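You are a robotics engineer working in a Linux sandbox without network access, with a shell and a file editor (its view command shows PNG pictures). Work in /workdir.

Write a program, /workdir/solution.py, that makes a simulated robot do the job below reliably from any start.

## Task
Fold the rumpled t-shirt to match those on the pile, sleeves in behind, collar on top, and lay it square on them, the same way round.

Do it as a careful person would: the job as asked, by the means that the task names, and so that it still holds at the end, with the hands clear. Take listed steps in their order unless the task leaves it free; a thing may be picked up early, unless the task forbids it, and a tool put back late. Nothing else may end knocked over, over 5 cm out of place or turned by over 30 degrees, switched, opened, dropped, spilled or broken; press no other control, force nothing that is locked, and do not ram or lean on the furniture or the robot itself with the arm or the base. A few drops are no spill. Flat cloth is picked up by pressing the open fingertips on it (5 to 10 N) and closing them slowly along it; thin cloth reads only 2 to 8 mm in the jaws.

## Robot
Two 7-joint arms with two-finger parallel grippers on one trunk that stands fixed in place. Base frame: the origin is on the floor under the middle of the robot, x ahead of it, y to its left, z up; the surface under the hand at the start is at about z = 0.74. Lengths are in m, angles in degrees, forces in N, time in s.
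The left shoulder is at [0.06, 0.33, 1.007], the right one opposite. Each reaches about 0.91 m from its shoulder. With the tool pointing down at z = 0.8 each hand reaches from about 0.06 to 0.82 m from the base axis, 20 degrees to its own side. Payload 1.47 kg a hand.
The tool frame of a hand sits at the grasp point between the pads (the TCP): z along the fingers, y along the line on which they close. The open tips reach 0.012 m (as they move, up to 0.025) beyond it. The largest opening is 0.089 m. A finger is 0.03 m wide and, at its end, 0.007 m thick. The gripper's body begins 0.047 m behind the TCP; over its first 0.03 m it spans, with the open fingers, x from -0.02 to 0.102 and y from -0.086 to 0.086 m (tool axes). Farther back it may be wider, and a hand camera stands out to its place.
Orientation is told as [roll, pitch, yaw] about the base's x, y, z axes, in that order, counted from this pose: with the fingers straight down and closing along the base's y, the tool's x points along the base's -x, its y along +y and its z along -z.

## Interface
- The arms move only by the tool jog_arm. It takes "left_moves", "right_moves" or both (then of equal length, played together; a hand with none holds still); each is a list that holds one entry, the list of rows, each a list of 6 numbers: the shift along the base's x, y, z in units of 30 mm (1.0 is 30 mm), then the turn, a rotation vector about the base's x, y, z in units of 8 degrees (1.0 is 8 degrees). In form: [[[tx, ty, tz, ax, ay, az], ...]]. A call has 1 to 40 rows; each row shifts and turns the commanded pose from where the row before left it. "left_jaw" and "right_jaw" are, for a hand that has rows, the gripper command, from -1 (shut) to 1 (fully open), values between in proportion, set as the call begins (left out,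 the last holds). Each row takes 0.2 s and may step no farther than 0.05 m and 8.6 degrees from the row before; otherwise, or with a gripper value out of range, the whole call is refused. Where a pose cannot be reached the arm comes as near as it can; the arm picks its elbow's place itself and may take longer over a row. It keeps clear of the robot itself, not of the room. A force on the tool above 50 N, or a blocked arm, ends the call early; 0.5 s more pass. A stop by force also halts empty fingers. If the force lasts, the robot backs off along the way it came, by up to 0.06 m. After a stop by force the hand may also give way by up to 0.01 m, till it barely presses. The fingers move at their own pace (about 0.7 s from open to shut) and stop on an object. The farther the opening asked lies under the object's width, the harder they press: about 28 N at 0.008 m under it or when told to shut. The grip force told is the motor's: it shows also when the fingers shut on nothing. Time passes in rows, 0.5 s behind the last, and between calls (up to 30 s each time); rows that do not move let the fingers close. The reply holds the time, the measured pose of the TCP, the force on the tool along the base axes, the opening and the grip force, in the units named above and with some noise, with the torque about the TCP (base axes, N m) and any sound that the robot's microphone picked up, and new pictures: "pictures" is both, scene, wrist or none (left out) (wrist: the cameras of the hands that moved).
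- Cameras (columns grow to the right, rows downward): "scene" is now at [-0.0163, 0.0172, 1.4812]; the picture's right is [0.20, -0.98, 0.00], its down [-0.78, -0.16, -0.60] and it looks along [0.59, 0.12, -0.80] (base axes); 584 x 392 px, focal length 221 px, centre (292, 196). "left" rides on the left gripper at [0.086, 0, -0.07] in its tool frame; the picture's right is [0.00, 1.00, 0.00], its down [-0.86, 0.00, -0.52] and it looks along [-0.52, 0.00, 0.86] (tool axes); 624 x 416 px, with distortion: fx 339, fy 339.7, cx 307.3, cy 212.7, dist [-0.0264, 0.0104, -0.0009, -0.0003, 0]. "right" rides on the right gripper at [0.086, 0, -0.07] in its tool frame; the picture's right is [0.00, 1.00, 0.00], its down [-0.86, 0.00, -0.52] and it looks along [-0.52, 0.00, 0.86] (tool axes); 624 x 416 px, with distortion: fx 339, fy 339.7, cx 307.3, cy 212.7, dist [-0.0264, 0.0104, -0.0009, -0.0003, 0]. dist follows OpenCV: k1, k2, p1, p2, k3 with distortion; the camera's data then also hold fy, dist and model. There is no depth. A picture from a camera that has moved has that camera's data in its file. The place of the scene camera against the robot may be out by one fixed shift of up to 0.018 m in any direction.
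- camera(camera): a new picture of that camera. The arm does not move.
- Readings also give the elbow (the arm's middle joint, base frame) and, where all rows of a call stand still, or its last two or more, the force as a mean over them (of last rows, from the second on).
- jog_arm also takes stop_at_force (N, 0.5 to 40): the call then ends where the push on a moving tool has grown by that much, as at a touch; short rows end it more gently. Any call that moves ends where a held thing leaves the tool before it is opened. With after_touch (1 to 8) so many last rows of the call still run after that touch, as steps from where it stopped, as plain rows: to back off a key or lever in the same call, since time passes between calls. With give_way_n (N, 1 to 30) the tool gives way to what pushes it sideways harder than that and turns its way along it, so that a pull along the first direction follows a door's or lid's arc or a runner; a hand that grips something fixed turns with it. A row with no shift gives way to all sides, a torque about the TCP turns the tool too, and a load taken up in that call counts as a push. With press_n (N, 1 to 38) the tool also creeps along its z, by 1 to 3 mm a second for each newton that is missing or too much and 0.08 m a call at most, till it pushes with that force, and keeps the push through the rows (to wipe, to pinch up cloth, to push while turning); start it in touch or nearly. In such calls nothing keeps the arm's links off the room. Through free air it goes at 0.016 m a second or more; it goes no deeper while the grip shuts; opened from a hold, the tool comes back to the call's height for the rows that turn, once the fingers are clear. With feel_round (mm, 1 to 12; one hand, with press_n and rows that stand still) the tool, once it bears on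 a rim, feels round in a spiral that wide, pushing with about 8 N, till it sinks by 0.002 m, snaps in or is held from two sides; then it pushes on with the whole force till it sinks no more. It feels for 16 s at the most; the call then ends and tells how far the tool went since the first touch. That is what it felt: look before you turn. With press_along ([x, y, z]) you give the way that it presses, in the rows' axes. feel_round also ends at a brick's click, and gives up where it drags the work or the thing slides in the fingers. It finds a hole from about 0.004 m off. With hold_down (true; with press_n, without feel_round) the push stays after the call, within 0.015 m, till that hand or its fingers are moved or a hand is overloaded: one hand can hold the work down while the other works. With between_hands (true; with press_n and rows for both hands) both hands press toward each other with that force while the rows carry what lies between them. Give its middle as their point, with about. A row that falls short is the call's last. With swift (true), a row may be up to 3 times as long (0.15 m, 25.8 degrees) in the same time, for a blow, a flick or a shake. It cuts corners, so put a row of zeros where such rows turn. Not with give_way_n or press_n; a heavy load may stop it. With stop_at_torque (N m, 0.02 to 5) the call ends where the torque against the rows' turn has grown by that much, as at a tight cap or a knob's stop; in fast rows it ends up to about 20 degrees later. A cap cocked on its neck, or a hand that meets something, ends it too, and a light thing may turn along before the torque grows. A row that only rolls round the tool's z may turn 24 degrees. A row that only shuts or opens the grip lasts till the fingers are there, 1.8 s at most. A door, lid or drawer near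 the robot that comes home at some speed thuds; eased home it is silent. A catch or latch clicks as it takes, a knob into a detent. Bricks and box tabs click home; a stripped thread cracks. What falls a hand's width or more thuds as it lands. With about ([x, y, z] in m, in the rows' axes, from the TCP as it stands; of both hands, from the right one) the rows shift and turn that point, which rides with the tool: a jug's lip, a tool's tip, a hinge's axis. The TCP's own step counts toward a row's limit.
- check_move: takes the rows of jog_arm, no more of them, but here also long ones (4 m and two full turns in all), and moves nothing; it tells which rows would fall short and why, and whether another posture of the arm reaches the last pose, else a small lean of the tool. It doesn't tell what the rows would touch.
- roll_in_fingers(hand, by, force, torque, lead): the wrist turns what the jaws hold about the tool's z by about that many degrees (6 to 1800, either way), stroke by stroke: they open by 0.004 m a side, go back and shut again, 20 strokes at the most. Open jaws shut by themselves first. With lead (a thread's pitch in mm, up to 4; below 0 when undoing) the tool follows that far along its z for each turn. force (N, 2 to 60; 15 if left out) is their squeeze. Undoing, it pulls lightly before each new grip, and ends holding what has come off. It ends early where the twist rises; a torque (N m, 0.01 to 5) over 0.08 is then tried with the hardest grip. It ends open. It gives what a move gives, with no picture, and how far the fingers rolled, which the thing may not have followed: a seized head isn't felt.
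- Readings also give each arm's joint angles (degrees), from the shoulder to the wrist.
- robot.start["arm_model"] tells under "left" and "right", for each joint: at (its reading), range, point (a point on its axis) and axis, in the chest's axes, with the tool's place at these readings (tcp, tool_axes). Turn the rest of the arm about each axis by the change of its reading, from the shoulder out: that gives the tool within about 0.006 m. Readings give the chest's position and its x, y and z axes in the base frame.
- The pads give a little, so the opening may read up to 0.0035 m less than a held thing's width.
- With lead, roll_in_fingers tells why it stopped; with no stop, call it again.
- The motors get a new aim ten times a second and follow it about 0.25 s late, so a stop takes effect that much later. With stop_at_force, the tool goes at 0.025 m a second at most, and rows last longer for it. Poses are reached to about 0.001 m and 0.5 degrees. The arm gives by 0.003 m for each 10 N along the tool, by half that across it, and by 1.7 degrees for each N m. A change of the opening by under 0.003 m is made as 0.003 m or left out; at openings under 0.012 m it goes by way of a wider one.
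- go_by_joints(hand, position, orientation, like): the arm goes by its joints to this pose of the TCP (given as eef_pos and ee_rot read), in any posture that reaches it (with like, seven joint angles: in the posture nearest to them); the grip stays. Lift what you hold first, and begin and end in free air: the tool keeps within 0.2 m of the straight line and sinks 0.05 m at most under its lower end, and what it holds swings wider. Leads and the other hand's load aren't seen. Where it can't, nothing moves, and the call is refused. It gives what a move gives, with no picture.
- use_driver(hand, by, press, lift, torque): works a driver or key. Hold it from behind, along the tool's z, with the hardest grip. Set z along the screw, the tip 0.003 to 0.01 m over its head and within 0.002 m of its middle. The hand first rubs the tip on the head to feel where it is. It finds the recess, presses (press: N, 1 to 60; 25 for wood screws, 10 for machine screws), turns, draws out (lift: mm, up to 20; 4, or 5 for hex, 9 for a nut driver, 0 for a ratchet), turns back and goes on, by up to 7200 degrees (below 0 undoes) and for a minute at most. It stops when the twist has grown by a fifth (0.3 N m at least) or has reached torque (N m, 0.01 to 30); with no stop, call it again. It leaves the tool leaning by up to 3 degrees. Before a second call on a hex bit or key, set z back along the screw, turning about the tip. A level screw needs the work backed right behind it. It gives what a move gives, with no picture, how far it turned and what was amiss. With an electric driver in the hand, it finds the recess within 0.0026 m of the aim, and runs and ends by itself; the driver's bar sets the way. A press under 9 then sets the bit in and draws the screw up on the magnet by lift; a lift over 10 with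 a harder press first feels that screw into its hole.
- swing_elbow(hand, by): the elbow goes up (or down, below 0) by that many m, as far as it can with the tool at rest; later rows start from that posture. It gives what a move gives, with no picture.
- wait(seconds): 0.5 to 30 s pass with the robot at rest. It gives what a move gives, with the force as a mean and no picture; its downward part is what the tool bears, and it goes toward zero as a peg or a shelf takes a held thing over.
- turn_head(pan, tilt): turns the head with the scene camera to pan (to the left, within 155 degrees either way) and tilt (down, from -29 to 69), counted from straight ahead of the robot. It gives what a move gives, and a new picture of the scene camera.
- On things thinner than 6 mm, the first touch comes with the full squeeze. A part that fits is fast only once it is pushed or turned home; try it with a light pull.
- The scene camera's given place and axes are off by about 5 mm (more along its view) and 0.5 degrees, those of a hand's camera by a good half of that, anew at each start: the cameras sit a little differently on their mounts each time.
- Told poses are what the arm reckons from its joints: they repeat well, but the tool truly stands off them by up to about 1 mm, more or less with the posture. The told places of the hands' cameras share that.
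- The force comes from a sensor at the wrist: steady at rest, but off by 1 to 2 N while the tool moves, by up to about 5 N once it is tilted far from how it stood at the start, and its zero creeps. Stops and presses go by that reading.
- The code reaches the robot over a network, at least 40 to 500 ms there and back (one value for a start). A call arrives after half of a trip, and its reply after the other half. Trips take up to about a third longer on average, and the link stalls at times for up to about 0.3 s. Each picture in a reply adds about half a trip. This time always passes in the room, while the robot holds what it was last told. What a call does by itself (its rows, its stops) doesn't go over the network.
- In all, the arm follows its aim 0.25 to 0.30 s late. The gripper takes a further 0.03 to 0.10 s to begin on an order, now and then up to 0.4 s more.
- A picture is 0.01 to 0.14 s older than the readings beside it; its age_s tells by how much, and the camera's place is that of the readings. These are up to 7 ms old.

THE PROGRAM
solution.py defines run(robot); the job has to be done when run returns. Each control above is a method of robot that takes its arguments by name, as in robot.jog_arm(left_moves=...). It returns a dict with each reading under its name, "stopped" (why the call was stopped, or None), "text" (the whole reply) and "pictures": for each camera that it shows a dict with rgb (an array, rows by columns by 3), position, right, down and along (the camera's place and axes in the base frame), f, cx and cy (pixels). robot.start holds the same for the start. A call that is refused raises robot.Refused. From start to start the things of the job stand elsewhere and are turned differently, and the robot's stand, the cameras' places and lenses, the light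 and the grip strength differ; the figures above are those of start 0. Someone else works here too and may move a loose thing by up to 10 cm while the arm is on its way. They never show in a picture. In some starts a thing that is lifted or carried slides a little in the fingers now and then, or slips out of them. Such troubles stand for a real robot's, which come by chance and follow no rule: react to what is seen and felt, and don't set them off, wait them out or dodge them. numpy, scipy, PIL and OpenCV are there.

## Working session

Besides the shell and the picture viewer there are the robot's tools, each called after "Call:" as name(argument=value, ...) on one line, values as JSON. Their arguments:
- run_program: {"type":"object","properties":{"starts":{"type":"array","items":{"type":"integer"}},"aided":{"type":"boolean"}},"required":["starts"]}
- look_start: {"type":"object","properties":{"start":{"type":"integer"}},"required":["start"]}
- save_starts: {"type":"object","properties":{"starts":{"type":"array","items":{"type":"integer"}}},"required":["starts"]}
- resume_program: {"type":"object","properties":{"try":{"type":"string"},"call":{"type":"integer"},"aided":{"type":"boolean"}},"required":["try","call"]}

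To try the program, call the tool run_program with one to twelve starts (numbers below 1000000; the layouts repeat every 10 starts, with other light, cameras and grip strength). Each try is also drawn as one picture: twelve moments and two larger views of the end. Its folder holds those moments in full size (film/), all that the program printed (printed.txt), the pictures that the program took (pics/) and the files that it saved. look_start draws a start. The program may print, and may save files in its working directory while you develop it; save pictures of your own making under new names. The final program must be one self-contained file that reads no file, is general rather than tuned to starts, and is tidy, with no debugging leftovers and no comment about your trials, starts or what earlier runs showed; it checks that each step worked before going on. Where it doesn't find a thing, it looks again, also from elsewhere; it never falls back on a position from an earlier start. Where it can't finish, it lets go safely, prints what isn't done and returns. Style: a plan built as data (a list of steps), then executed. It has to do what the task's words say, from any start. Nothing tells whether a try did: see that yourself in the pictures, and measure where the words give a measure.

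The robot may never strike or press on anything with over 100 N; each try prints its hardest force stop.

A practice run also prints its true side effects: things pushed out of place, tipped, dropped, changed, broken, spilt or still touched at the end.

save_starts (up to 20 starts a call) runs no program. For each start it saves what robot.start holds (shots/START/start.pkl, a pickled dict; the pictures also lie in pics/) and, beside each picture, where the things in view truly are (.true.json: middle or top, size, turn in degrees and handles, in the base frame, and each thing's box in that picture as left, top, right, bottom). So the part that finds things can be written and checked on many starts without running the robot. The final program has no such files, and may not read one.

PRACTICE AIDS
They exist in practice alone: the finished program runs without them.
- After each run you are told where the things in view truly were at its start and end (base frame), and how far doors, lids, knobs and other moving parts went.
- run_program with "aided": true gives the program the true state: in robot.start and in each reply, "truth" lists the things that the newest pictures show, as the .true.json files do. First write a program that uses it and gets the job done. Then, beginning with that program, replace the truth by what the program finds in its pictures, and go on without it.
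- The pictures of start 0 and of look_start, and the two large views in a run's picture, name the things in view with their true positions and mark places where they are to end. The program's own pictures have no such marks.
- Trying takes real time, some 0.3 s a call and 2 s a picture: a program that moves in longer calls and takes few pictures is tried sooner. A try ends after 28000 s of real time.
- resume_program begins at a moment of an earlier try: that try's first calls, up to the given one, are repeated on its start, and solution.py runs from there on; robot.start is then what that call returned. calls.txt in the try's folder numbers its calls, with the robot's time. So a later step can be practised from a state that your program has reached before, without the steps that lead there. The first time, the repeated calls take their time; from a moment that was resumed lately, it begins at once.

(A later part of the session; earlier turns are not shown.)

```bash
cd /workdir/dev; ls; wc -l b*.py; cat b5_job.py
```

```text
a_core.py
alldraws.py
b0_head.py
b1_arm.py
b2_see.py
b3_fit.py
b4_hands.py
b5_job.py
build.sh
calls.py
chk.py
cold.py
colg.py
colv.py
colz.py
core.py
cv.py
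dbg.py
dbg_tail.py
dr.py
drag.py
ends.py
exp.sh
fake.py
fake2.py
fin.py
final.py
final_v1.py
fk2.py
flap.py
flatm.py
grips.py
hook2.py
hooks.py
kin.py
last.py
last2.py
ld.py
lib0.py
looks.py
metrics.py
mont.py
neck.py
neck2.py
neck3.py
neck4.py
old_b4_011.py
old_b5_008.py
old_b5_010.py
old_b5_011.py
old_b5_024.py
old_b5_034.py
old_b5_037.py
old_b5_038.py
old_b5_039pre.py
old_b5_044.py
old_b5_049.py
old_b5_050.py
p1.py
p2.py
p3.py
p4.py
packs.py
plog.py
rep.sh
resume.py
ridge.py
seg.py
segtest.py
sg.py
shear.py
sl.py
stages.py
states.py
stereo.py
stk.py
story.py
t1.py
t2.py
tfit.py
tops.py
towall.py
towm.py
tpl.py
vis0.py
watch.py
x_collar.py
x_draw.py
x_pat.py
x_probe.py
x_stack.py
x_tow.py
zoom.py
   67 b0_head.py
  146 b1_arm.py
  115 b2_see.py
  112 b3_fit.py
  112 b4_hands.py
  564 b5_job.py
 1116 total

# ---------------------------------------------------------------- the job

NARROW, WIDE, WIDEST = 0.03, 0.045, 0.06   # openings for a pinch at a flat edge, on thick cloth and round a folded corner
PILE_TOP = TABLE + 0.041
NEAREST = 0.33              # the arms work no closer to the trunk than this


def either_closing(*pairs):
    """Grips for the left and right hand at each pair of places, closing across the line between them or along it."""
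    return [{"left": (a, heading(a - b) + turn), "right": (b, heading(a - b) + turn)} for a, b in pairs for turn in (90, 0)]


class Job:
    """What is known of the bench, the shirt and the pile, and the acts and checks that the plan is made of."""

    def __init__(self, robot):
        self.hands = Hands(robot)
        self.arm = self.hands.arm
        self.near, self.middle = NEAREST, 0.03   # where to look until the bench has been seen
        self.doing = "find the shirt and the pile"
        self.slack = 1.0
        self.laid_by = self.last_hold = None
        self.ends = cycle((0, 180))
        self.shapeless = 0
        self.remedies = cycle([Job.hold_sleeves, Job.hold_hem, Job.hold_sleeves, Job.hold_side, Job.hold_sleeves, Job.open_out])
        self.doubled = self.on_pile = self.patted = self.pile_moved = False

    # ---- looking

    def views(self, back):
        for h in HANDS:
            p = pose((self.near + 0.01 - back, self.middle + SIDE[h] * (0.17 + back)), 1.3 + back, 180, (42, 0))
            swings = np.array([0, -0.05, 0.05, -0.1, 0.1])
            q = self.arm[h].postures(np.tile(p, (len(swings), 1)), swings)
            self.hands.go_by_joints(h, p, q[np.argmin(self.arm[h].risk(q, self.hands.wall - 0.03) + np.abs(swings))])
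        pictures = self.hands.stay(HANDS, 1, {h: 0 for h in HANDS}, pictures="wrist")["pictures"]
        return [View(pictures[h]) for h in HANDS]

    def search(self, find):
        """Runs a finder on new pictures and, if it finds nothing, on pictures from elsewhere."""
        try:
            return find(self.views(0))
        except Trouble:
            return find(self.views(0.06))

    def survey(self):
        self.bench = b = self.search(Bench)
        self.hands.wall, self.near, self.middle = b.wall, max(b.front + 0.02, NEAREST), b.middle
        self.centre = float(np.clip(0, b.right + 0.3, b.left - 0.3))
        self.pile_at = b.pile_at
        log("bench", np.round([b.front, b.wall, b.left, b.right], 3))
        self.look_at_pile()
        self.home, self.width = self.pile, self.pile.size[1] - 0.005
        if self.pile.own(GRID[self.print].mean(0))[0] > 0:
            raise Trouble("the pile does not lie with its collars away from the robot")
        self.look()

    def look(self):
        self.search(self.find_shirt)
        if area(self.pile.region(-0.02) & self.seen[0].wood) > 0.002:
            self.look_at_pile()
            self.search(self.find_shirt)

    def look_at_pile(self):
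        """Looks from close by where the pile stands aside, else with both cameras."""
        if self.pile_at[1] > self.middle + 0.3:
            p = pose((max(self.pile_at[0] - 0.1, 0.36), self.pile_at[1] - 0.06), 1.12, 180, (30, 6))
            with suppress(Trouble):
                route = self.hands.prepare([{"left": [p, p + UP * 0.01]}])
                reply = self.hands.reach(part(route, 0, 1), {"left": JAW_SPAN}, rest=2, pictures="wrist")
                return self.find_pile([View(reply["pictures"]["left"])])
        self.search(self.find_pile)

    def look_at_both(self):
        self.look_at_pile()
        if not self.on_pile:
            self.look()

    def find_shirt(self, views):
        a, b = views
        found = blobs((a.cloth | b.cloth) & ~a.wood & ~b.wood & ~self.pile.region(0.02), 0.01)
        if not found:
            raise Trouble("the shirt is not in view")
        self.note(views, found[0])

    def find_pile(self, views):
        views = [View(v.camera, PILE_TOP + (0.014 if self.on_pile else -0.011)) for v in views]
        found = blobs(agreed(views, "cloth") & (self.on_pile | (GRID[..., 0] < self.pile_at[0] + 0.15)), 0.02)
        if not found:
            raise Trouble("the pile is not in view")
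        self.note(views, min(found, key=lambda m: np.linalg.norm(GRID[m].mean(0) - self.pile_at)))
        self.pile = Box(self.mask, 0)
        self.pile_at = self.pile.middle
        boxlog("pile", self, self.pile)

    def note(self, views, mask):
        self.seen, self.mask = views, mask
        self.print = mask & agreed(views, "print", 0.004)
        self.face_up = area(self.print) > 3.5e-4
        log("area", round(area(self.mask), 4), "print", round(area(self.print), 4))

    def creases(self, region):
        return np.mean([view.creases(region & grown(self.mask, -0.014)) for view in self.seen])

    def inward(self, xy):
        near = self.mask & (np.linalg.norm(GRID - xy, axis=2) < 0.05)
        return unit(GRID[near if near.any() else self.mask].mean(0) - xy)

    def bulk(self, xy):
        return area(self.mask & (np.linalg.norm(GRID - xy, axis=2) < 0.08))

    def edge_grip(self, xy, out, inset):
        """The point that far inside the outline, on the line through xy along the heading `out`."""
        line = xy + np.outer(np.arange(-0.05, 0.05, 0.001), toward(out))
        cells = np.clip(np.round(to_cell(line)).astype(int), 0, np.array(MAP_SHAPE[::-1]) - 1)
        inside = line[self.mask[cells[:, 1], cells[:, 0]]]
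        return (inside[-1] if len(inside) else xy) - toward(out) * inset

    # ---- handling

    def aloft(self, hand, p):
        """A pose above p in free air, on the hand's own side."""
        side = SIDE[hand]
        y = min(side * max(side * p[1], side * self.middle + 0.16), self.hands.wall - 0.2)
        return self.arm[hand].leaning((np.clip(p[0], 0.44, 0.66), y), TABLE + 0.27, p[3])

    def approach(self, choices, width, either_way=True):
        """Picks one of the routes and brings the fingers over its head; returns it."""
        whole = lambda h, r: [self.aloft(h, r[0]), r[0] + UP * 0.06, *r, r[-1] + UP * 0.06, self.aloft(h, r[-1])]
        routes = self.hands.prepare(({h: whole(h, r) for h, r in routes.items()} for routes in choices), either_way)
        self.hands.reach(part(routes, 0, 2), {h: width for h in routes}, speed=0.45)
        return part(routes, 2, -2)

    def take(self, choices, width):
        """Pinches the cloth at the head of one of the routes; returns the rest of it."""
        routes = self.approach(choices, width)
        self.hands.reach({h: [r[0] + UP * 0.008] for h, r in routes.items()})
        self.laid_by = None
        missed = self.hands.pinch(list(routes))
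        if missed:
            log("MISSED", missed)
            deeper = {h: routes[h][0] + np.r_[self.inward(routes[h][0][:2]) * 0.008, 0.008, 0, 0, 0] for h in missed}
            self.hands.stay(missed, 2, {h: 0.02 for h in missed})
            self.hands.reach({h: [routes[h][0] + UP * 0.03] for h in missed})
            self.hands.reach({h: [p + UP * 0.03, p + UP * 0.03, p] for h, p in deeper.items()}, {h: width + 0.012 for h in missed})
            if self.hands.pinch(missed):
                raise Trouble("a pinch caught no cloth")
        return part(routes, 1)

    def let_go(self, ways, width=0.035):
        """Opens the fingers and leaves, at first along the ways."""
        def route(hand):
            p = self.hands.pose(hand)
            for share in (1, 0.5, 0):
                away = [self.arm[hand].eased(p + pose(np.multiply(ways[hand], share), z, 0)) for z in (0.005, 0.06)]
                if np.linalg.norm(away[0][4:]) < 48:
                    break
            return [p, p, *away]

        self.hands.move({h: route(h) for h in ways}, {h: max(width, self.hands.now[h + "_opening"]) for h in ways})
        self.hands.move({h: [self.aloft(h, self.hands.pose(h))] for h in ways}, speed=0.45)

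    def free_hands(self):
        """After a mishap: puts down on the table what the hands hold, and lifts them clear."""
        high = [h for h in HANDS if self.hands.holds(h) and self.hands.pose(h)[2] > TABLE + 0.2]
        low = [h for h in HANDS if self.hands.pose(h)[2] < TABLE + 0.2]
        if len(high) == 1:
            hand, other = high[0], HANDS[high[0] == "left"]
            p = self.hands.pose(other)
            self.hands.move({other: [self.arm[other].leaning((0.42, self.middle + SIDE[other] * 0.28), 1.2, p[3])]}, {other: WIDE})
            self.hands.move(self.lay_routes({hand: self.hands.pose(hand)[3]}, 0.08, self.middle, 0.46))
        elif high:
            span = min(np.linalg.norm(self.hands.pose("left")[:3] - self.hands.pose("right")[:3]), 0.3)
            self.hands.move(self.lay_routes({h: self.hands.pose(h)[3] for h in HANDS}, span, self.middle, 0.42))
        if high or low:
            self.let_go({h: (0, 0) for h in high or low})

    # ---- spreading

    def lay_routes(self, yaws, span, y, length, away=False):
        """From the hanging shirt to the end of laying it down, toward the robot or away from it."""
        at = lambda x, z: {h: self.arm[h].leaning((x, y + SIDE[h] * span / 2), z, yaw) for h, yaw in yaws.items()}
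        far, high = self.near + length + 0.06, TABLE + length + 0.04
        if away:
            edge, end = max(self.bench.front + 0.005, 0.3), np.clip(self.bench.front + 0.45, 0.77, 0.828)
            stops = [at(0.5, high), at(edge - 0.06, TABLE + 0.52), at(edge + 0.01, TABLE + 0.41), at(end - 0.08, TABLE + 0.09), at(end, TABLE + 0.045)]
        else:
            while not all(self.arm[h].reaches(p) for h, p in at(far, high).items()):
                far -= 0.01
            stops = [at(0.5, high), at(far, high), at(far - 0.07, high - 0.09), at(self.near + 0.1, TABLE + 0.09), at(self.near + 0.02, TABLE + 0.045)]
        return {h: [s[h] for s in stops] for h in yaws}

    def spread(self, choices, y, length, width, away=False):
        """Holds the shirt up by two points, draws them taut and lays it down. A choice gives each hand's place and closing heading."""
        def routes_for(grips):
            line = grips["left"][0] - grips["right"][0]
            poses = {h: self.arm[h].pinch_pose(xy, closing, width) for h, (xy, closing) in grips.items()}
            lay = self.lay_routes({h: p[3] + wrapped(90 - heading(line)) for h, p in poses.items()}, np.linalg.norm(line), y, length, away)
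            return {h: [p, self.arm[h].leaning(p[:2], TABLE + 0.14, p[3]), *lay[h]] for h, p in poses.items()}

        routes = self.take(map(routes_for, choices), width)
        self.hands.carry(part(routes, 0, 2), speed=0.4)
        self.hands.move({h: [self.arm[h].leaning((r[1][0], y + SIDE[h] * 0.33), r[1][2], r[1][3])] for h, r in routes.items()}, stop_at_force=3)
        if not all(self.hands.holds(h) for h in HANDS):
            raise Trouble("the cloth slipped out of the fingers")
        span = np.linalg.norm(self.hands.pose("left")[:3] - self.hands.pose("right")[:3]) - 0.012
        log("span", span)
        self.hands.carry(self.lay_routes({h: r[1][3] for h, r in routes.items()}, span, y, length, away))
        self.let_go({h: (0.035 if away else -0.02, 0) for h in HANDS}, 0.03 if away else 0.06)

    def open_out(self):
        """Spreads a shirt of no clear shape: by its farthest ends or, once laid down, by what hung lowest."""
        edge = outline(self.mask & (GRID[..., 0] > self.bench.front + 0.005))[::2]
        low, (deep, wide) = edge[edge[:, 0] < self.near + 0.09], np.ptp(edge, axis=0)
        corners = [edge[np.argmax(edge @ [1, side])] for side in (1, -1)]
        if self.laid_by is None or not len(low):
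            gaps = np.linalg.norm(edge[:, None] - edge, axis=2)
            ends, keep = edge[list(np.unravel_index(gaps.argmax(), gaps.shape))], HANDS
        elif deep > max(1.15 * wide, 0.38) and corners[0][1] - corners[1][1] > 0.15:
            ends, keep = corners, HANDS
        else:
            old = {h: low[np.argmax(SIDE[h] * low[:, 1] - 0.5 * low[:, 0])] for h in self.laid_by}
            kept = min(old, key=lambda h: self.bulk(old[h]))
            ends = [edge[np.argmax(edge @ [1, 0.2 * SIDE[kept]])], old[kept]]
            keep = [HANDS[int(ends[0][1] < ends[1][1])]]
        left, right = sorted((p + self.inward(p) * 0.022 for p in ends), key=lambda p: -p[1])
        self.spread(either_closing((left, right), (right, left)), self.middle - 0.05 * sum(SIDE[h] for h in keep), 0.42, WIDE)
        self.laid_by = keep

    def hang(self):
        """Lifts the shirt with one hand, off the pile or the table, so that it falls open, and lets it down where there is room."""
        edge, first = outline(self.mask), next(self.ends)
        rays = edge - GRID[self.mask].mean(0)

        def route(hand, xy, closing):
            arm = self.arm[hand]
            grip = arm.pinch_pose(xy, closing, WIDE, z=PILE_TOP + 0.008 if self.on_pile else TABLE + 0.006)
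            up = [arm.leaning((min(xy[0], x), xy[1]), TABLE + z, grip[3]) for x, z in ((1, 0.14), (0.66, 0.54))]
            if self.pile_is_home():
                return [grip, *up, *self.lay_routes({hand: grip[3]}, 0.16, self.middle, 0.5)[hand]]
            return [grip, *up] + [arm.leaning((self.pile_at[0] + 0.28, self.centre), TABLE + z, grip[3]) for z in (0.54, 0.08)]

        def choices():
            for out in (toward(first), -toward(first)):
                xy = edge[np.argmax(rays @ out - np.abs(rays[:, 1]))] - out * 0.018
                for hand in sorted(HANDS, key=lambda h: -SIDE[h] * xy[1]):
                    yield from ({hand: route(hand, xy, closing)} for closing in (0, 40, -40))

        routes = self.take(choices(), WIDE)
        self.hands.carry(routes, speed=0.3)
        self.let_go({h: (0, 0) for h in routes}, 0.06)
        self.doubled = self.on_pile = False

    def unfold(self):
        """Holds the doubled shirt up by the corners of its hem, which show beyond its shoulders."""
        edge = outline(self.mask)
        ends = [self.edge_grip(edge[np.argmax(edge @ [1, 0.6 * side])] - [0, 0.012 * side], 0, 0.006) for side in (1, -1)]
< truncated lines 360-369 >
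...gle + 90) for h, s in sides.items()}
        self.spread([by_hem, by_sides], self.centre, 0.46, NARROW, away=True)

    def hold_sleeves(self):
        """Holds the shirt up by its sleeves, so that its body hangs true and its hem falls open."""
        fit, side = self.fit, 1 if self.face_up else -1
        tips = [self.edge_grip(fit.rigid(fit.tip(s)), fit.angle + 90 * s, 0.016) for s in (side, -side)]
        self.spread(either_closing(tips), self.middle, 0.42, WIDE)

    def hold_side(self):
        """Holds the shirt up by a shoulder and the corner of the hem below it, and lays it crosswise, face up if it can."""
        fit, side = self.fit, 1 if self.face_up else -1
        for way, s in ((1, side), (-1, -side), (1, -side), (-1, side)):
            ends = self.edge_grip(fit.place([0.432, s * 0.15]), fit.angle, 0.014), self.hem_grip(s)
            with suppress(NoWay):
                return self.spread(either_closing(ends[::way]), self.middle + 0.04 * way, 0.44, WIDE)
        raise NoWay("neither side of the shirt can be held")

    def flatten(self):
        """Lifts the shirt and lays it down again, by the first hold that suits how it lies and that the arms can take."""
        self.shapeless = 0 if self.is_spread() else self.shapeless + 1
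        if self.doubled:
            holds = [Job.unfold, Job.open_out, Job.hang]
        elif self.shapeless:
            holds = [Job.open_out, Job.hang] if self.shapeless % 8 else [Job.hang, Job.open_out]
        else:
            again = self.last_hold is Job.hold_hem and not self.face_up
            holds = [next(self.remedies) if again else Job.hold_hem, Job.hold_side, Job.open_out, Job.hang]
        self.doubled = False
        for self.last_hold in holds:
            log("HOLD", self.last_hold.__name__)
            with suppress(NoWay):
                return self.last_hold(self)

    def is_spread(self):
        self.fit = fit = Fit.best(self.mask)
        hem = np.linalg.norm(fit.corner("hem", 1) - fit.corner("hem", -1))
        fitlog(fit)
        log("hem", round(hem, 3))
        return fit.overlap > 0.69 and hem > 0.255

    def is_flat(self):
        if not self.is_spread() or self.face_up:
            return False
        fit, slack = self.fit, self.slack
        body = drawn(fit.rigid(np.array([[0, -0.172], [0, 0.172], [0.42, 0.172], [0.42, -0.172]])))
        bare, creases = area(body & ~self.mask) / area(body), self.creases(grown(body, -0.026))
        log("flat bare %.3f creases %.0f" % (bare, creases * 1e4), "tips", fit.tip(1).round(3), fit.tip(-1).round(3))
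        return (abs(wrapped(fit.angle - 180)) < 8 * slack and fit.overlap > 0.86 and bare < 0.035 * slack and creases < 0.0042 * slack
                and abs(fit.rigid([0.24, 0])[1] - self.centre) < 0.06 and fit.rigid([0.48, 0])[0] > self.bench.front - 0.03
                and min(side * fit.tip(side)[1] for side in (1, -1)) > 0.186)

    # ---- folding

    def fold_over(self, choices, width, rise, least=0.01):
        """Carries the cloth over in an arc. A choice gives each hand's place, closing heading, least lean and goal."""
        def route(hand, xy, closing, lean, goal):
            arm, height = self.arm[hand], max(rise * np.linalg.norm(goal - xy) / 2 - 0.015, least)
            grip = arm.pinch_pose(xy, closing, width, lean)
            arc = (0.08, 0.4), (0.28, 0.85), (0.5, 1), (0.72, 0.85), (0.92, 0.4), (1, 0)
            way = [arm.leaning(xy + (goal - xy) * f, TABLE + 0.04 + up * height, grip[3], lean) for f, up in arc]
            return [grip] + [p if lean else arm.holding(p[:2], p[2] - 0.02, p[3]) for p in way]

        routes = self.take(({h: route(h, *grip) for h, grip in grips.items()} for grips in choices), width)
        self.hands.carry(routes, speed=0.16)
        self.let_go({h: unit(r[-1][:2] - r[0][:2]) * 0.015 for h, r in routes.items()}, 0.04)

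    def fold_side(self, side):
        """Folds one side, with its sleeve, onto the back."""
        fit, (own, other) = self.fit, HANDS[::-side]
        out, tip = fit.angle + 90 * side, fit.tip(side)
        if side < 0:
            self.neck = fit.neck()
        up, across = fit.own(self.neck)
        log("neck", self.neck.round(3), round(across, 3))
        skew = np.clip(across / up, -0.06, 0.06)

        def mirrored(xy):
            x, y = fit.own(xy)
            return fit.rigid([x, 2 * skew * x + side * (self.width + 0.016) - y])

        def grips(up, slant, lean):
            hem = self.edge_grip(fit.corner("hem", side) + toward(fit.angle) * up, out, 0.008)
            cuff = self.edge_grip(fit.rigid(tip - [0.004, 0]), fit.angle + slant * side, 0.012)
            return {other: (cuff, fit.angle + slant * side, lean, mirrored(cuff)), own: (hem, out, 0, mirrored(hem))}

        choices = (grips(up, *cuff) for up in (0.022, 0.05, 0.08) for cuff in ((50, 25), (50, 35), (35, 35)))
        self.fold_over(choices, NARROW, 0.75, 0.01 if abs(tip[1]) > 0.235 else 0.05)

    def side_folded(self, side):
        half = self.width / 2
        fit = Fit(self.mask, self.fit.angle, half if side > 0 else 1, -half)
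        up, across = (fit.own(fit.edge) * [1, side]).T
        jut, dent = across.max() - half, half - np.percentile(across[(np.abs(up - 0.225) <= 0.175) & (across >= 0)], 5)
        fitlog(fit)
        log("side jut %.3f dent %.3f" % (jut, dent))
        if fit.overlap < 0.85 or jut > 0.018 * self.slack or dent > 0.024 * self.slack or self.face_up:
            return False
        self.fit = fit
        return True

    def fold_collar(self):
        """Folds the collar end over onto the hem, so that the chest comes on top."""
        box = Box(self.mask, wrapped(self.fit.angle - 180))
        own = box.own(box.edge)
        neck, hem = np.percentile(own[:, 0], [0.5, 94])
        sides = lambda a, b: np.percentile(own[(own[:, 0] > a) & (own[:, 0] < b), 1], [20, 80])
        top, bottom = sides(neck + 0.04, neck + 0.09), sides(hem - 0.1, hem - 0.03)
        aside = np.clip(box.own(self.neck)[1] - top.mean(), -0.015, 0.015)
        log("collar", top, bottom, neck, hem, aside)

        def grip(side, slant):
            corner, closing = box.place([neck + 0.036, top.mean() + side * (np.ptp(top) / 2 - 0.012)]), box.angle - side * slant
            xy = self.edge_grip(corner, closing + 180, 0.018)
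            x, y = box.own(xy) - [neck, top.mean()]
            return xy, closing, 0, box.place([hem - 0.005 - x, bottom.mean() - aside + y + side * 0.004])

        self.doubled = True
        self.fold_over(({h: grip(SIDE[h], slant) for h in HANDS} for slant in (25, 0, 45)), 0.036, 0.45)

    def is_neat(self, box, over):
        """Whether what was last seen is as square as the pile, at most that much larger, and shows the chest."""
        excess = box.size - self.home.size
        return (self.face_up and np.all((excess > -0.018 * self.slack) & (excess < np.array(over) * self.slack)) and box.jut < 0.018 * self.slack
                and abs(box.own(GRID[self.print].mean(0))[1]) < 0.02 * self.slack)

    def is_packet(self):
        self.packet = Box(self.mask, wrapped(self.fit.angle - 180))
        boxlog("packet", self, self.packet)
        return self.is_neat(self.packet, (0.022, 0.027))

    # ---- stacking

    def slide_pile(self, way, angle):
        """Pushes the pile sideways along the way, with the open fingers against its side, and leaves it at that angle."""
        pile, shift = self.pile, way[-1] - self.pile.middle
        side = 1 if shift[1] > -0.02 else -1
        ahead = 0.004 - 0.11 * np.clip(shift[0] / max(abs(shift[1]), 0.01), -0.4, 0.4)

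        def pusher(middle, turn, gap=0.0, lean=0):
            xy = middle + turned([ahead, -side * (self.home.size[1] / 2 + 0.017 + gap)], turn)
            return pose(xy, TABLE + 0.016 + 0.0004 * lean, 90 + turn - side * self.home.flare, (0, lean))

        first = pusher(pile.middle, angle, 0.03) if side > 0 else pusher(pile.middle, pile.angle, 0.012, lean=8)
        route = [first] + [pusher(xy + [slip * shift[0], 0], angle) for xy, slip in zip(way, (0.15, 0.26))]
        log("slide", np.round(route, 3)[:, :4].tolist())
        routes = self.approach([{"left": route}], JAW_SPAN, either_way=False)
        self.hands.reach(part(routes, 0, 1), stop_at_force=8)
        self.pile_moved = True
        try:
            self.hands.reach(part(routes, 1), speed=0.14)
        finally:
            self.pile_at = way[-1] + self.hands.pose("left")[:2] - route[-1][:2]
        self.let_go({"left": (0, -side * 0.012)})

    def station(self):
        """Where the pile has to stand to take the folded shirt: just before its fold."""
        xy = self.packet.place([-self.packet.size[0] / 2 - 0.168, 0])
        return np.array([min(max(xy[0], self.bench.front + 0.075), self.home.middle[0]), xy[1]])

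    def fetch_pile(self):
        goal = self.station()
        self.look_at_pile()
        if not self.pile_moved:
            self.home = self.pile
        self.slide_pile([xy for xy in (goal + [0, 0.24], goal) if xy[1] < self.pile_at[1] - 0.1 or xy is goal], self.packet.angle)

    def pile_is_fetched(self):
        off = self.pile.middle - self.station()
        log("station off", off.round(3))
        return not self.on_pile and np.all(np.abs(off + [0.01, 0]) < [0.042, 0.03]) and abs(self.pile.angle - self.packet.angle) < 10 and self.is_packet()

    def stack(self):
        """Draws the folded shirt onto the pile by both corners of its fold."""
        packet, pile = self.packet, self.pile

        def route(hand, closing):
            arm, out = self.arm[hand], toward(packet.angle + 139 * SIDE[hand])
            rays = packet.edge - packet.middle
            xy = packet.edge[np.argmax(rays @ out - 3 * np.abs(rays @ turned(out, 90)))] - out * 0.02
            grip = arm.pinch_pose(xy, packet.angle + closing * SIDE[hand], WIDEST) + UP * 0.006
            (end, y), yaw = packet.own(xy), grip[3] + pile.angle - packet.angle
            over = (0.12, 0.05), (0, 0.055), (-0.06, 0.04), (end, 0.022)
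            return [grip, arm.holding(xy, TABLE + 0.06, grip[3])] + [arm.holding(pile.place([x, 0.96 * y + 0.003]), PILE_TOP + z, yaw) for x, z in over]

        routes = self.take(({h: route(h, closing) for h in HANDS} for closing in (139, 160, 180)), WIDEST)
        self.hands.reach(part(routes, 0, 1), speed=0.16)
        if not all(self.hands.holds(h, 0.004) for h in HANDS):
            self.hands.move({h: [r[0] - UP * 0.035] for h, r in routes.items()})
            raise Trouble("not all layers of the corners are in the fingers")
        self.on_pile, self.patted = True, False
        self.hands.carry(part(routes, 1), speed=0.16)
        self.let_go({h: (0, 0) for h in HANDS})

    def is_stacked(self):
        return self.on_pile and self.is_neat(self.pile, (0.024, 0.028))

    def pat(self):
        """Pats the shirt all over with the open fingertips, so that it settles on the pile."""
        self.patted = True
        spots = [self.pile.place([x, y * way]) for x, way in zip((-0.07, 0.025, -0.05, 0.045), cycle((1, -1))) for y in np.linspace(-0.08, 0.08, 5)]
        route = [pose(xy, PILE_TOP + z, self.pile.angle + 90) for xy in spots for z in (0.07, 0.033, 0.033, 0.07, 0.07)]
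        self.hands.reach(self.approach([{"left": route}], 0.05))
        self.let_go({"left": (0, 0)})

    def is_settled(self):
        return self.patted and self.is_stacked()

    def return_pile(self):
        self.slide_pile([self.home.middle], self.home.angle)

    def pile_is_home(self):
        return np.linalg.norm(self.pile.middle - self.home.middle) < 0.035 and abs(self.pile.angle - self.home.angle) < 15

    def attempt(self, step):
        log("STEP", step.name)
        try:
            step.act(self)
        except Trouble as trouble:
            log("TROUBLE", trouble)
            print(f"While trying to {step.name}: {trouble}.")
            with suppress(Trouble):
                self.free_hands()
        step.see(self)


# ---------------------------------------------------------------- the plan

# A step is tried while the shirt is ready for it and until it is done; `see` is the look that follows each try.
Step = namedtuple("Step", "name ready act see done tries")
always = lambda job: True
left_folded, right_folded = (partial(Job.side_folded, side=s) for s in (-1, 1))
FLATTEN = Step("lay the shirt flat, face down", always, Job.flatten, Job.look, Job.is_flat, 12)
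RETURN = Step("slide the pile back", always, Job.return_pile, Job.look_at_pile, Job.pile_is_home, 3)
PLAN = [
    FLATTEN,
    Step("fold the left side in", Job.is_flat, partial(Job.fold_side, side=-1), Job.look, left_folded, 2),
    Step("fold the right side in", left_folded, partial(Job.fold_side, side=1), Job.look, right_folded, 2),
    Step("fold the collar end over", right_folded, Job.fold_collar, Job.look, Job.is_packet, 2),
    Step("slide the pile up to the shirt", Job.is_packet, Job.fetch_pile, Job.look_at_both, Job.pile_is_fetched, 3),
    Step("draw it onto the pile", Job.pile_is_fetched, Job.stack, Job.look_at_both, Job.is_stacked, 3),
    Step("pat it smooth", Job.is_stacked, Job.pat, Job.look_at_pile, Job.is_settled, 1),
    RETURN,
    Step("leave it neat on the pile", always, None, None, Job.is_stacked, 0),
]
AFRESH = [
    Step("take the shirt off the pile", always, Job.hang, Job.look_at_pile, lambda job: not job.on_pile, 3),
    RETURN,
]
PASSES = 5


def work(job, steps):
    """Does the steps in turn. Returns the first that could not be done and whether it had all its tries, or None."""
    for step in steps:
        tries, job.doing = 0, step.name
        while not step.done(job):
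            if tries == step.tries or not step.ready(job):
                return step, tries == step.tries
            job.attempt(step)
            tries += 1
    return None


def execute(job):
    """Goes through the plan, starting afresh where a step goes wrong."""
    for passes_left in reversed(range(PASSES)):
        failed = work(job, PLAN)
        if not failed:
            return
        step, stuck = failed
        log("AFRESH", step.name)
        if not passes_left or step is RETURN or work(job, AFRESH):
            job.doing = step.name
            raise Trouble("it did not come out right")
        print(f"Could not {step.name}; starting afresh.")
        job.slack += 0.05
        job.look()
        if stuck:
            job.attempt(FLATTEN)


def run(robot):
    job = Job(robot)
    try:
        job.survey()
        execute(job)
        print("Done: the shirt lies folded on the pile.")
        log("END None")
    except Exception as trouble:
        print(f"Not done, from this step on: {job.doing} ({trouble}).")
        log("END", job.doing, trouble)
        with suppress(Trouble):
            job.free_hands()
        with suppress(Trouble):
            if job.pile_moved and work(job, [RETURN]):
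                print("The pile is not back in its place.")
```

```bash
cd /workdir/dev; cat b0_head.py b1_arm.py b4_hands.py
```

```text
import math
from collections import namedtuple
from contextlib import suppress
from functools import partial
from itertools import cycle

import cv2
import numpy as np
from scipy import ndimage
from scipy.spatial.transform import Rotation

HANDS = ("left", "right")
SIDE = {"left": 1, "right": -1}
TABLE = 0.74                # height of the table top
JAW_SPAN = 0.089
UP = np.array([0, 0, 1.0, 0, 0, 0])
DOWNWARD = [0, 0, -1]
TURN = np.array([0, 0, 0, 1.0, 0, 0])
TOOL_DOWN = np.diag([-1.0, 1.0, -1.0])
WRIST_BACK, WRIST_ASIDE = 0.247, 0.076   # where the wrist's middle lies from the TCP
ARM_SPAN = 0.626            # shoulder to wrist, a little short of a straight arm
RES = 0.002                 # cell of the table map
MAP_X, MAP_Y = 1.1, 0.9     # its far left corner
MAP_SHAPE = (500, 750)


class Trouble(Exception):
    """A step did not work out."""


class NoWay(Trouble):
    """The arms cannot take a route; they have not moved."""


# ---------------------------------------------------------------- geometry

def unit(v):
    return np.asarray(v, float) / max(np.linalg.norm(v), 1e-9)


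def heading(v):
    return math.degrees(math.atan2(v[1], v[0]))


def wrapped(degrees):
    return (degrees + 180) % 360 - 180


def toward(degrees):
    return np.array([math.cos(math.radians(degrees)), math.sin(math.radians(degrees))])


def pose(xy, z, yaw, lean=(0, 0)):
    """A hand's pose: place, turn about the fingers, and the way and angle by which they lean."""
    return np.array([xy[0], xy[1], z, yaw, lean[0], lean[1]], float)


def rotation(p):
    zero = np.zeros_like(p[..., 3])
    return (Rotation.from_rotvec(np.stack([p[..., 5], -p[..., 4], zero], -1), degrees=True)
            * Rotation.from_rotvec(np.stack([zero, zero, p[..., 3]], -1), degrees=True))


def jaw(width):
    return float(np.clip(2 * width / JAW_SPAN - 1, -1, 1))


def subdivide(routes, stride, twist):
    """Cuts the hands' lists of poses into equally many steps no longer than stride and twist."""
    steps = {h: [r[0]] for h, r in routes.items()}
    for goals in list(zip(*routes.values()))[1:]:
        legs = {h: goal - steps[h][-1] for h, goal in zip(routes, goals)}
        longest = max(max(np.linalg.norm(d[:3]) / stride, (abs(d[3]) * 1.05 + np.linalg.norm(d[4:])) / twist) for d in legs.values())
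        count = max(1, math.ceil(longest - 0.01))
        for h, d in legs.items():
            steps[h] += [steps[h][-1] + d * (i + 1) / count for i in range(count)]
    return {h: np.array(s) for h, s in steps.items()}


class Arm:
    """Kinematics of one arm, to tell what it reaches and where its links will go. Joints come in batches."""

    GIRTH = np.array([0.06, 0.065, 0.055, 0.05, 0.05, 0.06, 0.055, 0.05, 0.05, 0.025, 0.03, 0.03])
    WALL_GAP = np.array([0.055] * 5 + [0.02] * 7)
    HAND = np.array([[0, 0, -0.09], [0.085, 0, -0.063], [0, 0.056, -0.068], [0, -0.056, -0.068]])

    def __init__(self, hand, start):
        model, chest = start["arm_model"][hand], np.array(start["chest position"])
        self.hand = hand
        self.at = np.radians(model["at"])
        self.points = np.array(model["point"]) + chest
        self.axes = np.array([unit(a) for a in model["axis"]])
        self.tcp = np.array(model["tcp"]) + chest
        self.tool = np.array(model["tool_axes"]).T
        self.range = np.radians(model["range"])
        self.shoulder = self.points[0]

    def forward(self, q):
        turn, shift, points, axes = np.tile(np.eye(3), (len(q), 1, 1)), np.zeros((len(q), 3)), [], []
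        for point, axis, angle in zip(self.points, self.axes, (q - self.at).T):
            points.append(turn @ point + shift)
            axes.append(turn @ axis)
            turn = turn @ Rotation.from_rotvec(np.outer(angle, axis)).as_matrix()
            shift = points[-1] - turn @ point
        return turn @ self.tcp + shift, turn @ self.tool, np.stack(points, 1), np.stack(axes, 1)

    def follow(self, q, poses, swing=None, rounds=2):
        """The joints that reach the poses from q by the least change, or with the elbow swung that far to the left."""
        want = rotation(poses).as_matrix() @ TOOL_DOWN
        for _ in range(rounds):
            tcp, tool, points, axes = self.forward(q)
            error = np.c_[poses[:, :3] - tcp, Rotation.from_matrix(want @ tool.swapaxes(1, 2)).as_rotvec()]
            columns = np.dstack([np.cross(axes, tcp[:, None] - points), axes])
            inverse = columns @ np.linalg.inv(columns.swapaxes(1, 2) @ columns + 1e-4 * np.eye(6))
            step = (inverse @ error[..., None])[..., 0]
            if swing is not None:
                left = np.cross([0, 0, 1.0], unit(poses[0, :3] - self.shoulder))
                pull = np.cross(axes, points[:, 3:4] - points) @ left * (np.arange(7) < 3)
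                pull = pull - (inverse @ columns.swapaxes(1, 2) @ pull[..., None])[..., 0]
                step += pull * 25 * (swing - (points[:, 3] - self.shoulder) @ left)[:, None]
            q = q + step * np.minimum(1, 0.3 / (np.abs(step).max(1, keepdims=True) + 1e-9))
        return q

    def postures(self, poses, swing):
        bearing, side = math.radians(heading(poses[0, :2] - self.shoulder[:2])), SIDE[self.hand]
        q = np.array([[-side * bearing, -0.4, 0, 1.9, 0, 1.3, side * (math.radians(p[3] - 180) - bearing)] for p in poses])
        return self.follow(self.follow(q, poses, rounds=10), poses, swing, rounds=30)

    def body(self, q):
        """Middles of the balls (radii: GIRTH) that stand for the arm, and the TCP."""
        tcp, tool, points, _ = self.forward(q)
        elbow, wrist, flange = points[:, 3], points[:, 5], points[:, 6]
        links = [(elbow + self.shoulder) / 2, *(elbow + (wrist - elbow) * f for f in (0, 0.25, 0.5, 0.75, 1)), (wrist + flange) / 2, flange]
        return np.concatenate([np.stack(links, 1), tcp[:, None] + self.HAND @ tool.swapaxes(1, 2)], 1), tcp

    def risk(self, q, wall):
        """How far each posture comes into the margins of wall, table, head and joint limits, in cm or the like."""
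        balls = self.body(q)[0]
        mast = np.linalg.norm(balls[..., :2] - [-0.03, 0], axis=2) - self.GIRTH - 0.1
        room = np.minimum.reduce([wall - self.WALL_GAP - balls[..., 1] - self.GIRTH, 4 * (balls[..., 2] - self.GIRTH - TABLE - 0.005), mast])
        play = np.minimum(q - self.range[:, 0], self.range[:, 1] - q).min(1)
        return 100 * np.maximum(-room.min(1), 0) + 20 * np.maximum(0.2 - play, 0)

    def reaches(self, p):
        fingers = rotation(p).apply([0, 0, -1.0])
        wrist = p[:3] - WRIST_BACK * fingers - self.shoulder
        along = wrist @ fingers
        return math.hypot(along, np.linalg.norm(wrist - along * fingers) - WRIST_ASIDE) < ARM_SPAN

    def eased(self, p):
        """That pose, leaning outward no more than the reach demands."""
        step = pose((0, 0), 0, 0, 3 * unit(p[:2] - self.shoulder[:2]))
        while not self.reaches(p) and np.linalg.norm(p[4:]) < 73:
            p = p + step
        return p

    def leaning(self, xy, z, yaw, least=0):
        return self.eased(pose(xy, z, yaw, least * unit(np.asarray(xy) - self.shoulder[:2])))

    def holding(self, xy, z, yaw):
        """The pose that has the fingertips at that place."""
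        p = self.leaning(xy, z + 0.02, yaw)
        p[:3] = np.r_[xy, z] - rotation(p).apply([0, 0, -0.02])
        return p

    def pinch_pose(self, xy, closing, width, least=0, z=TABLE):
        """Pose with both fingertips level on the surface at xy, closing about along that heading."""
        out = np.asarray(xy) - self.shoulder[:2]
        options = [(abs(off) + angle * 0.7, off, angle) for off in range(-80, 81, 10) for angle in range(least, 46, 5)]
        for _, off, angle in sorted(options):
            yaw = closing + off - 90
            way = toward(yaw) * np.sign(toward(yaw) @ out)
            sin, cos = math.sin(math.radians(angle)), math.cos(math.radians(angle))
            tip = 0.025 - 0.013 * (width / JAW_SPAN) ** 3
            p = pose(xy - way * (0.02 * sin - 0.008 * (angle > 0) * cos), z + tip * cos + 0.009 * sin, yaw, way * angle)
            if self.reaches(p) and self.reaches(p + UP * 0.06):
                break
        return p


def plan(arms, routes, wall, joints, either_way=True):
    """Picks for each hand the way round of the tool and the first posture that keep its route clearest.

    Returns the risk that remains, and for each hand the turn to add to its route and the joints to start from.
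    """
    steps, options = subdivide(routes, 0.06, 12), {}
    for h, route in steps.items():
        arm = arms[h]
        neutral = 180 + heading(route[:, :2].mean(0) - arm.shoulder[:2])
        first = 180 * math.floor((neutral - (route[:, 3].min() + route[:, 3].max()) / 2) / 180)
        turns, swings = (g.ravel() for g in np.meshgrid([first, first + 180] if either_way else [0], [0, -0.05, 0.05, -0.1, 0.1, -0.16, 0.16]))
        q = begin = arm.postures(route[0] + np.outer(turns, TURN), swings)
        risk = np.max([arm.risk(joints[h] + (q - joints[h]) * f, wall) for f in (0.35, 0.7)], 0)
        awkward, balls = np.zeros(len(q)), []
        for p in route:
            q = arm.follow(q, p + np.outer(turns, TURN))
            body, tcp = arm.body(q)
            risk = np.maximum(risk, arm.risk(q, wall) + 1000 * np.maximum(np.linalg.norm(tcp - p[:3], axis=1) - 0.004, 0))
            awkward = np.maximum(awkward, 0.1 * (q[:, 2] ** 2 + q[:, 4] ** 2) + 0.05 * q[:, 6] ** 2)
            balls.append(body)
        options[h] = turns, begin, risk, awkward, np.stack(balls, 1)
    if len(options) == 1:
        (h, (turns, begin, risk, awkward, _)), = options.items()
        i = np.argmin(risk + awkward)
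        return risk[i], {h: (turns[i], begin[i])}
    left, right = options["left"], options["right"]
    gap = np.array([(np.linalg.norm(balls[None, :, :, None] - right[4][:, :, None], axis=4) - Arm.GIRTH[:, None] - Arm.GIRTH).min((1, 2, 3))
                    for balls in left[4]])
    risk = left[2][:, None] + right[2] + 100 * np.maximum(0.04 - gap, 0)
    i, j = np.unravel_index(np.argmin(risk + left[3][:, None] + right[3] - 2 * np.minimum(gap, 0.15)), risk.shape)
    return risk[i, j], {"left": (left[0][i], left[1][i]), "right": (right[0][j], right[1][j])}


# ---------------------------------------------------------------- moving

def part(routes, first, last=None):
    return {h: r[first:last] for h, r in routes.items()}


class Hands:
    """Both arms: planned routes, pinches and releases."""

    def __init__(self, robot):
        self.robot = robot
        self.now = robot.start
        self.arm = {h: Arm(h, robot.start) for h in HANDS}
        self.wall = 0.54   # the arms keep to the right of this until the wall has been seen
        self.yaw = {h: 180 for h in HANDS}

    def call(self, name, **arguments):
        try:
            reply = getattr(self.robot, name)(**arguments)
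        except self.robot.Refused as refusal:
            self.now = {**self.now, **self.robot.wait(seconds=0.5)}
            raise Trouble(f"{name} was refused: {refusal}") from None
        self.now = {**self.now, **reply}
        return reply

    def pose(self, hand):
        turn = Rotation.from_euler("xyz", self.now[hand + "_ee_rot"], degrees=True)
        fingers = turn.apply([0, 0, -1.0])
        lean = unit(fingers[:2]) * math.degrees(math.acos(np.clip(-fingers[2], -1, 1)))
        yaw = (rotation(pose((0, 0), 0, 0, lean)).inv() * turn).as_rotvec(degrees=True)[2]
        place = self.now[hand + "_eef_pos"]
        return pose(place, place[2], self.yaw[hand] + wrapped(yaw - self.yaw[hand]), lean)

    def joints(self, hand):
        return np.radians(self.now[hand + "_joint angles"])

    def holds(self, hand, least=0.0002):
        return least < self.now[hand + "_opening"] < 0.02

    def prepare(self, choices, either_way=True):
        """Picks the first of the routes that runs clear, and brings the hands to its head; returns it turned to suit."""
        least, best = math.inf, None
        for routes in choices:
            risk, postures = plan(self.arm, routes, self.wall, {h: self.joints(h) for h in HANDS}, either_way)
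            log("risk", round(risk, 2), {h: (int(t), np.degrees(q).round().tolist()) for h, (t, q) in postures.items()})
            if risk < least:
                least, best = risk, (routes, postures)
            if risk < 1.5:
                break
        routes, postures = best
        if least > 2.5 * len(routes):
            raise NoWay("the arms have no clear way for that")
        routes = {h: [p + TURN * postures[h][0] for p in r] for h, r in routes.items()}
        for h, (_, q) in postures.items():
            self.go_by_joints(h, routes[h][0], q)
        return routes

    def go_by_joints(self, hand, p, like):
        for _ in range(2):
            if np.abs(self.joints(hand) - like).max() > 0.25 or np.linalg.norm(self.pose(hand)[:3] - p[:3]) > 0.01:
                self.call("go_by_joints", hand=hand, position=p[:3].tolist(), like=np.degrees(like).tolist(),
                          orientation=rotation(p).as_euler("xyz", degrees=True).tolist())
        self.yaw[hand] = p[3]

    def move(self, routes, jaws=None, speed=0.24, rest=0, pictures="none", **options):
        """Plays each hand's list of poses together, going on where a call falls short; speed is in m/s."""
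        for _ in range(4):
            steps = subdivide({h: [self.pose(h), *r] for h, r in routes.items()}, speed * 0.2, 8.3 * np.clip(speed / 0.25, 1, 3))
            played = part(steps, 0, 41 - rest)
            rows = {h: np.c_[np.diff(s[:, :3], axis=0) / 0.03, (rotation(s[1:]) * rotation(s[:-1]).inv()).as_rotvec(degrees=True) / 8]
                    for h, s in played.items()}
            reply = self.call("jog_arm", **{h + "_moves": [r.tolist() + [[0.0] * 6] * rest] for h, r in rows.items()},
                              **{h + "_jaw": jaw(w) for h, w in (jaws or {}).items()}, swift=speed > 0.25, pictures=pictures, **options)
            gaps = np.max([np.linalg.norm(s[:, :3] - self.pose(h)[:3], axis=1) for h, s in played.items()], 0)
            done = len(gaps) - 1 if gaps[-1] < 0.012 else gaps.argmin()
            self.yaw.update({h: s[done, 3] for h, s in played.items()})
            routes, speed = part(steps, done + 1), min(speed, 0.24)
            if reply["stopped"] or not all(len(r) for r in routes.values()):
                break
        return reply

    def reach(self, routes, jaws=None, **options):
        """A move that has to arrive."""
        reply = self.move(routes, jaws, **options)
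        if reply["stopped"] or any(np.linalg.norm(self.pose(h)[:3] - r[-1][:3]) > 0.025 for h, r in routes.items()):
            raise Trouble(f"a move ended early ({reply['stopped'] or 'out of reach'})")
        return reply

    def carry(self, routes, **options):
        """A move through which the hands have to keep their hold."""
        reply = self.reach(routes, **options)
        if not all(self.holds(h) for h in routes):
            raise Trouble("the cloth is not in the fingers")
        return reply

    def stay(self, hands, rows, jaws=None, **options):
        return self.call("jog_arm", **{h + "_moves": [[[0.0] * 6] * rows] for h in hands},
                         **{h + "_jaw": jaw(w) for h, w in (jaws or {}).items()}, **options)

    def press(self, hands, force=6, jaws=None, **options):
        return self.stay(hands, 3, jaws, press_n=force, press_along=DOWNWARD, **options)

    def pinch(self, hands):
        """Presses the open fingertips on the cloth and closes them along it; returns the hands that caught too little."""
        for _ in range(3):
            self.press(hands)
            if all(self.now[h + "_wrist_force"][2] > 2.5 for h in hands):
                break
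        if self.press(hands, jaws={h: 0 for h in hands})["stopped"]:
            self.stay(hands, 4, {h: 0 for h in hands})
        return [h for h in hands if not self.holds(h, 0.0014)]
```

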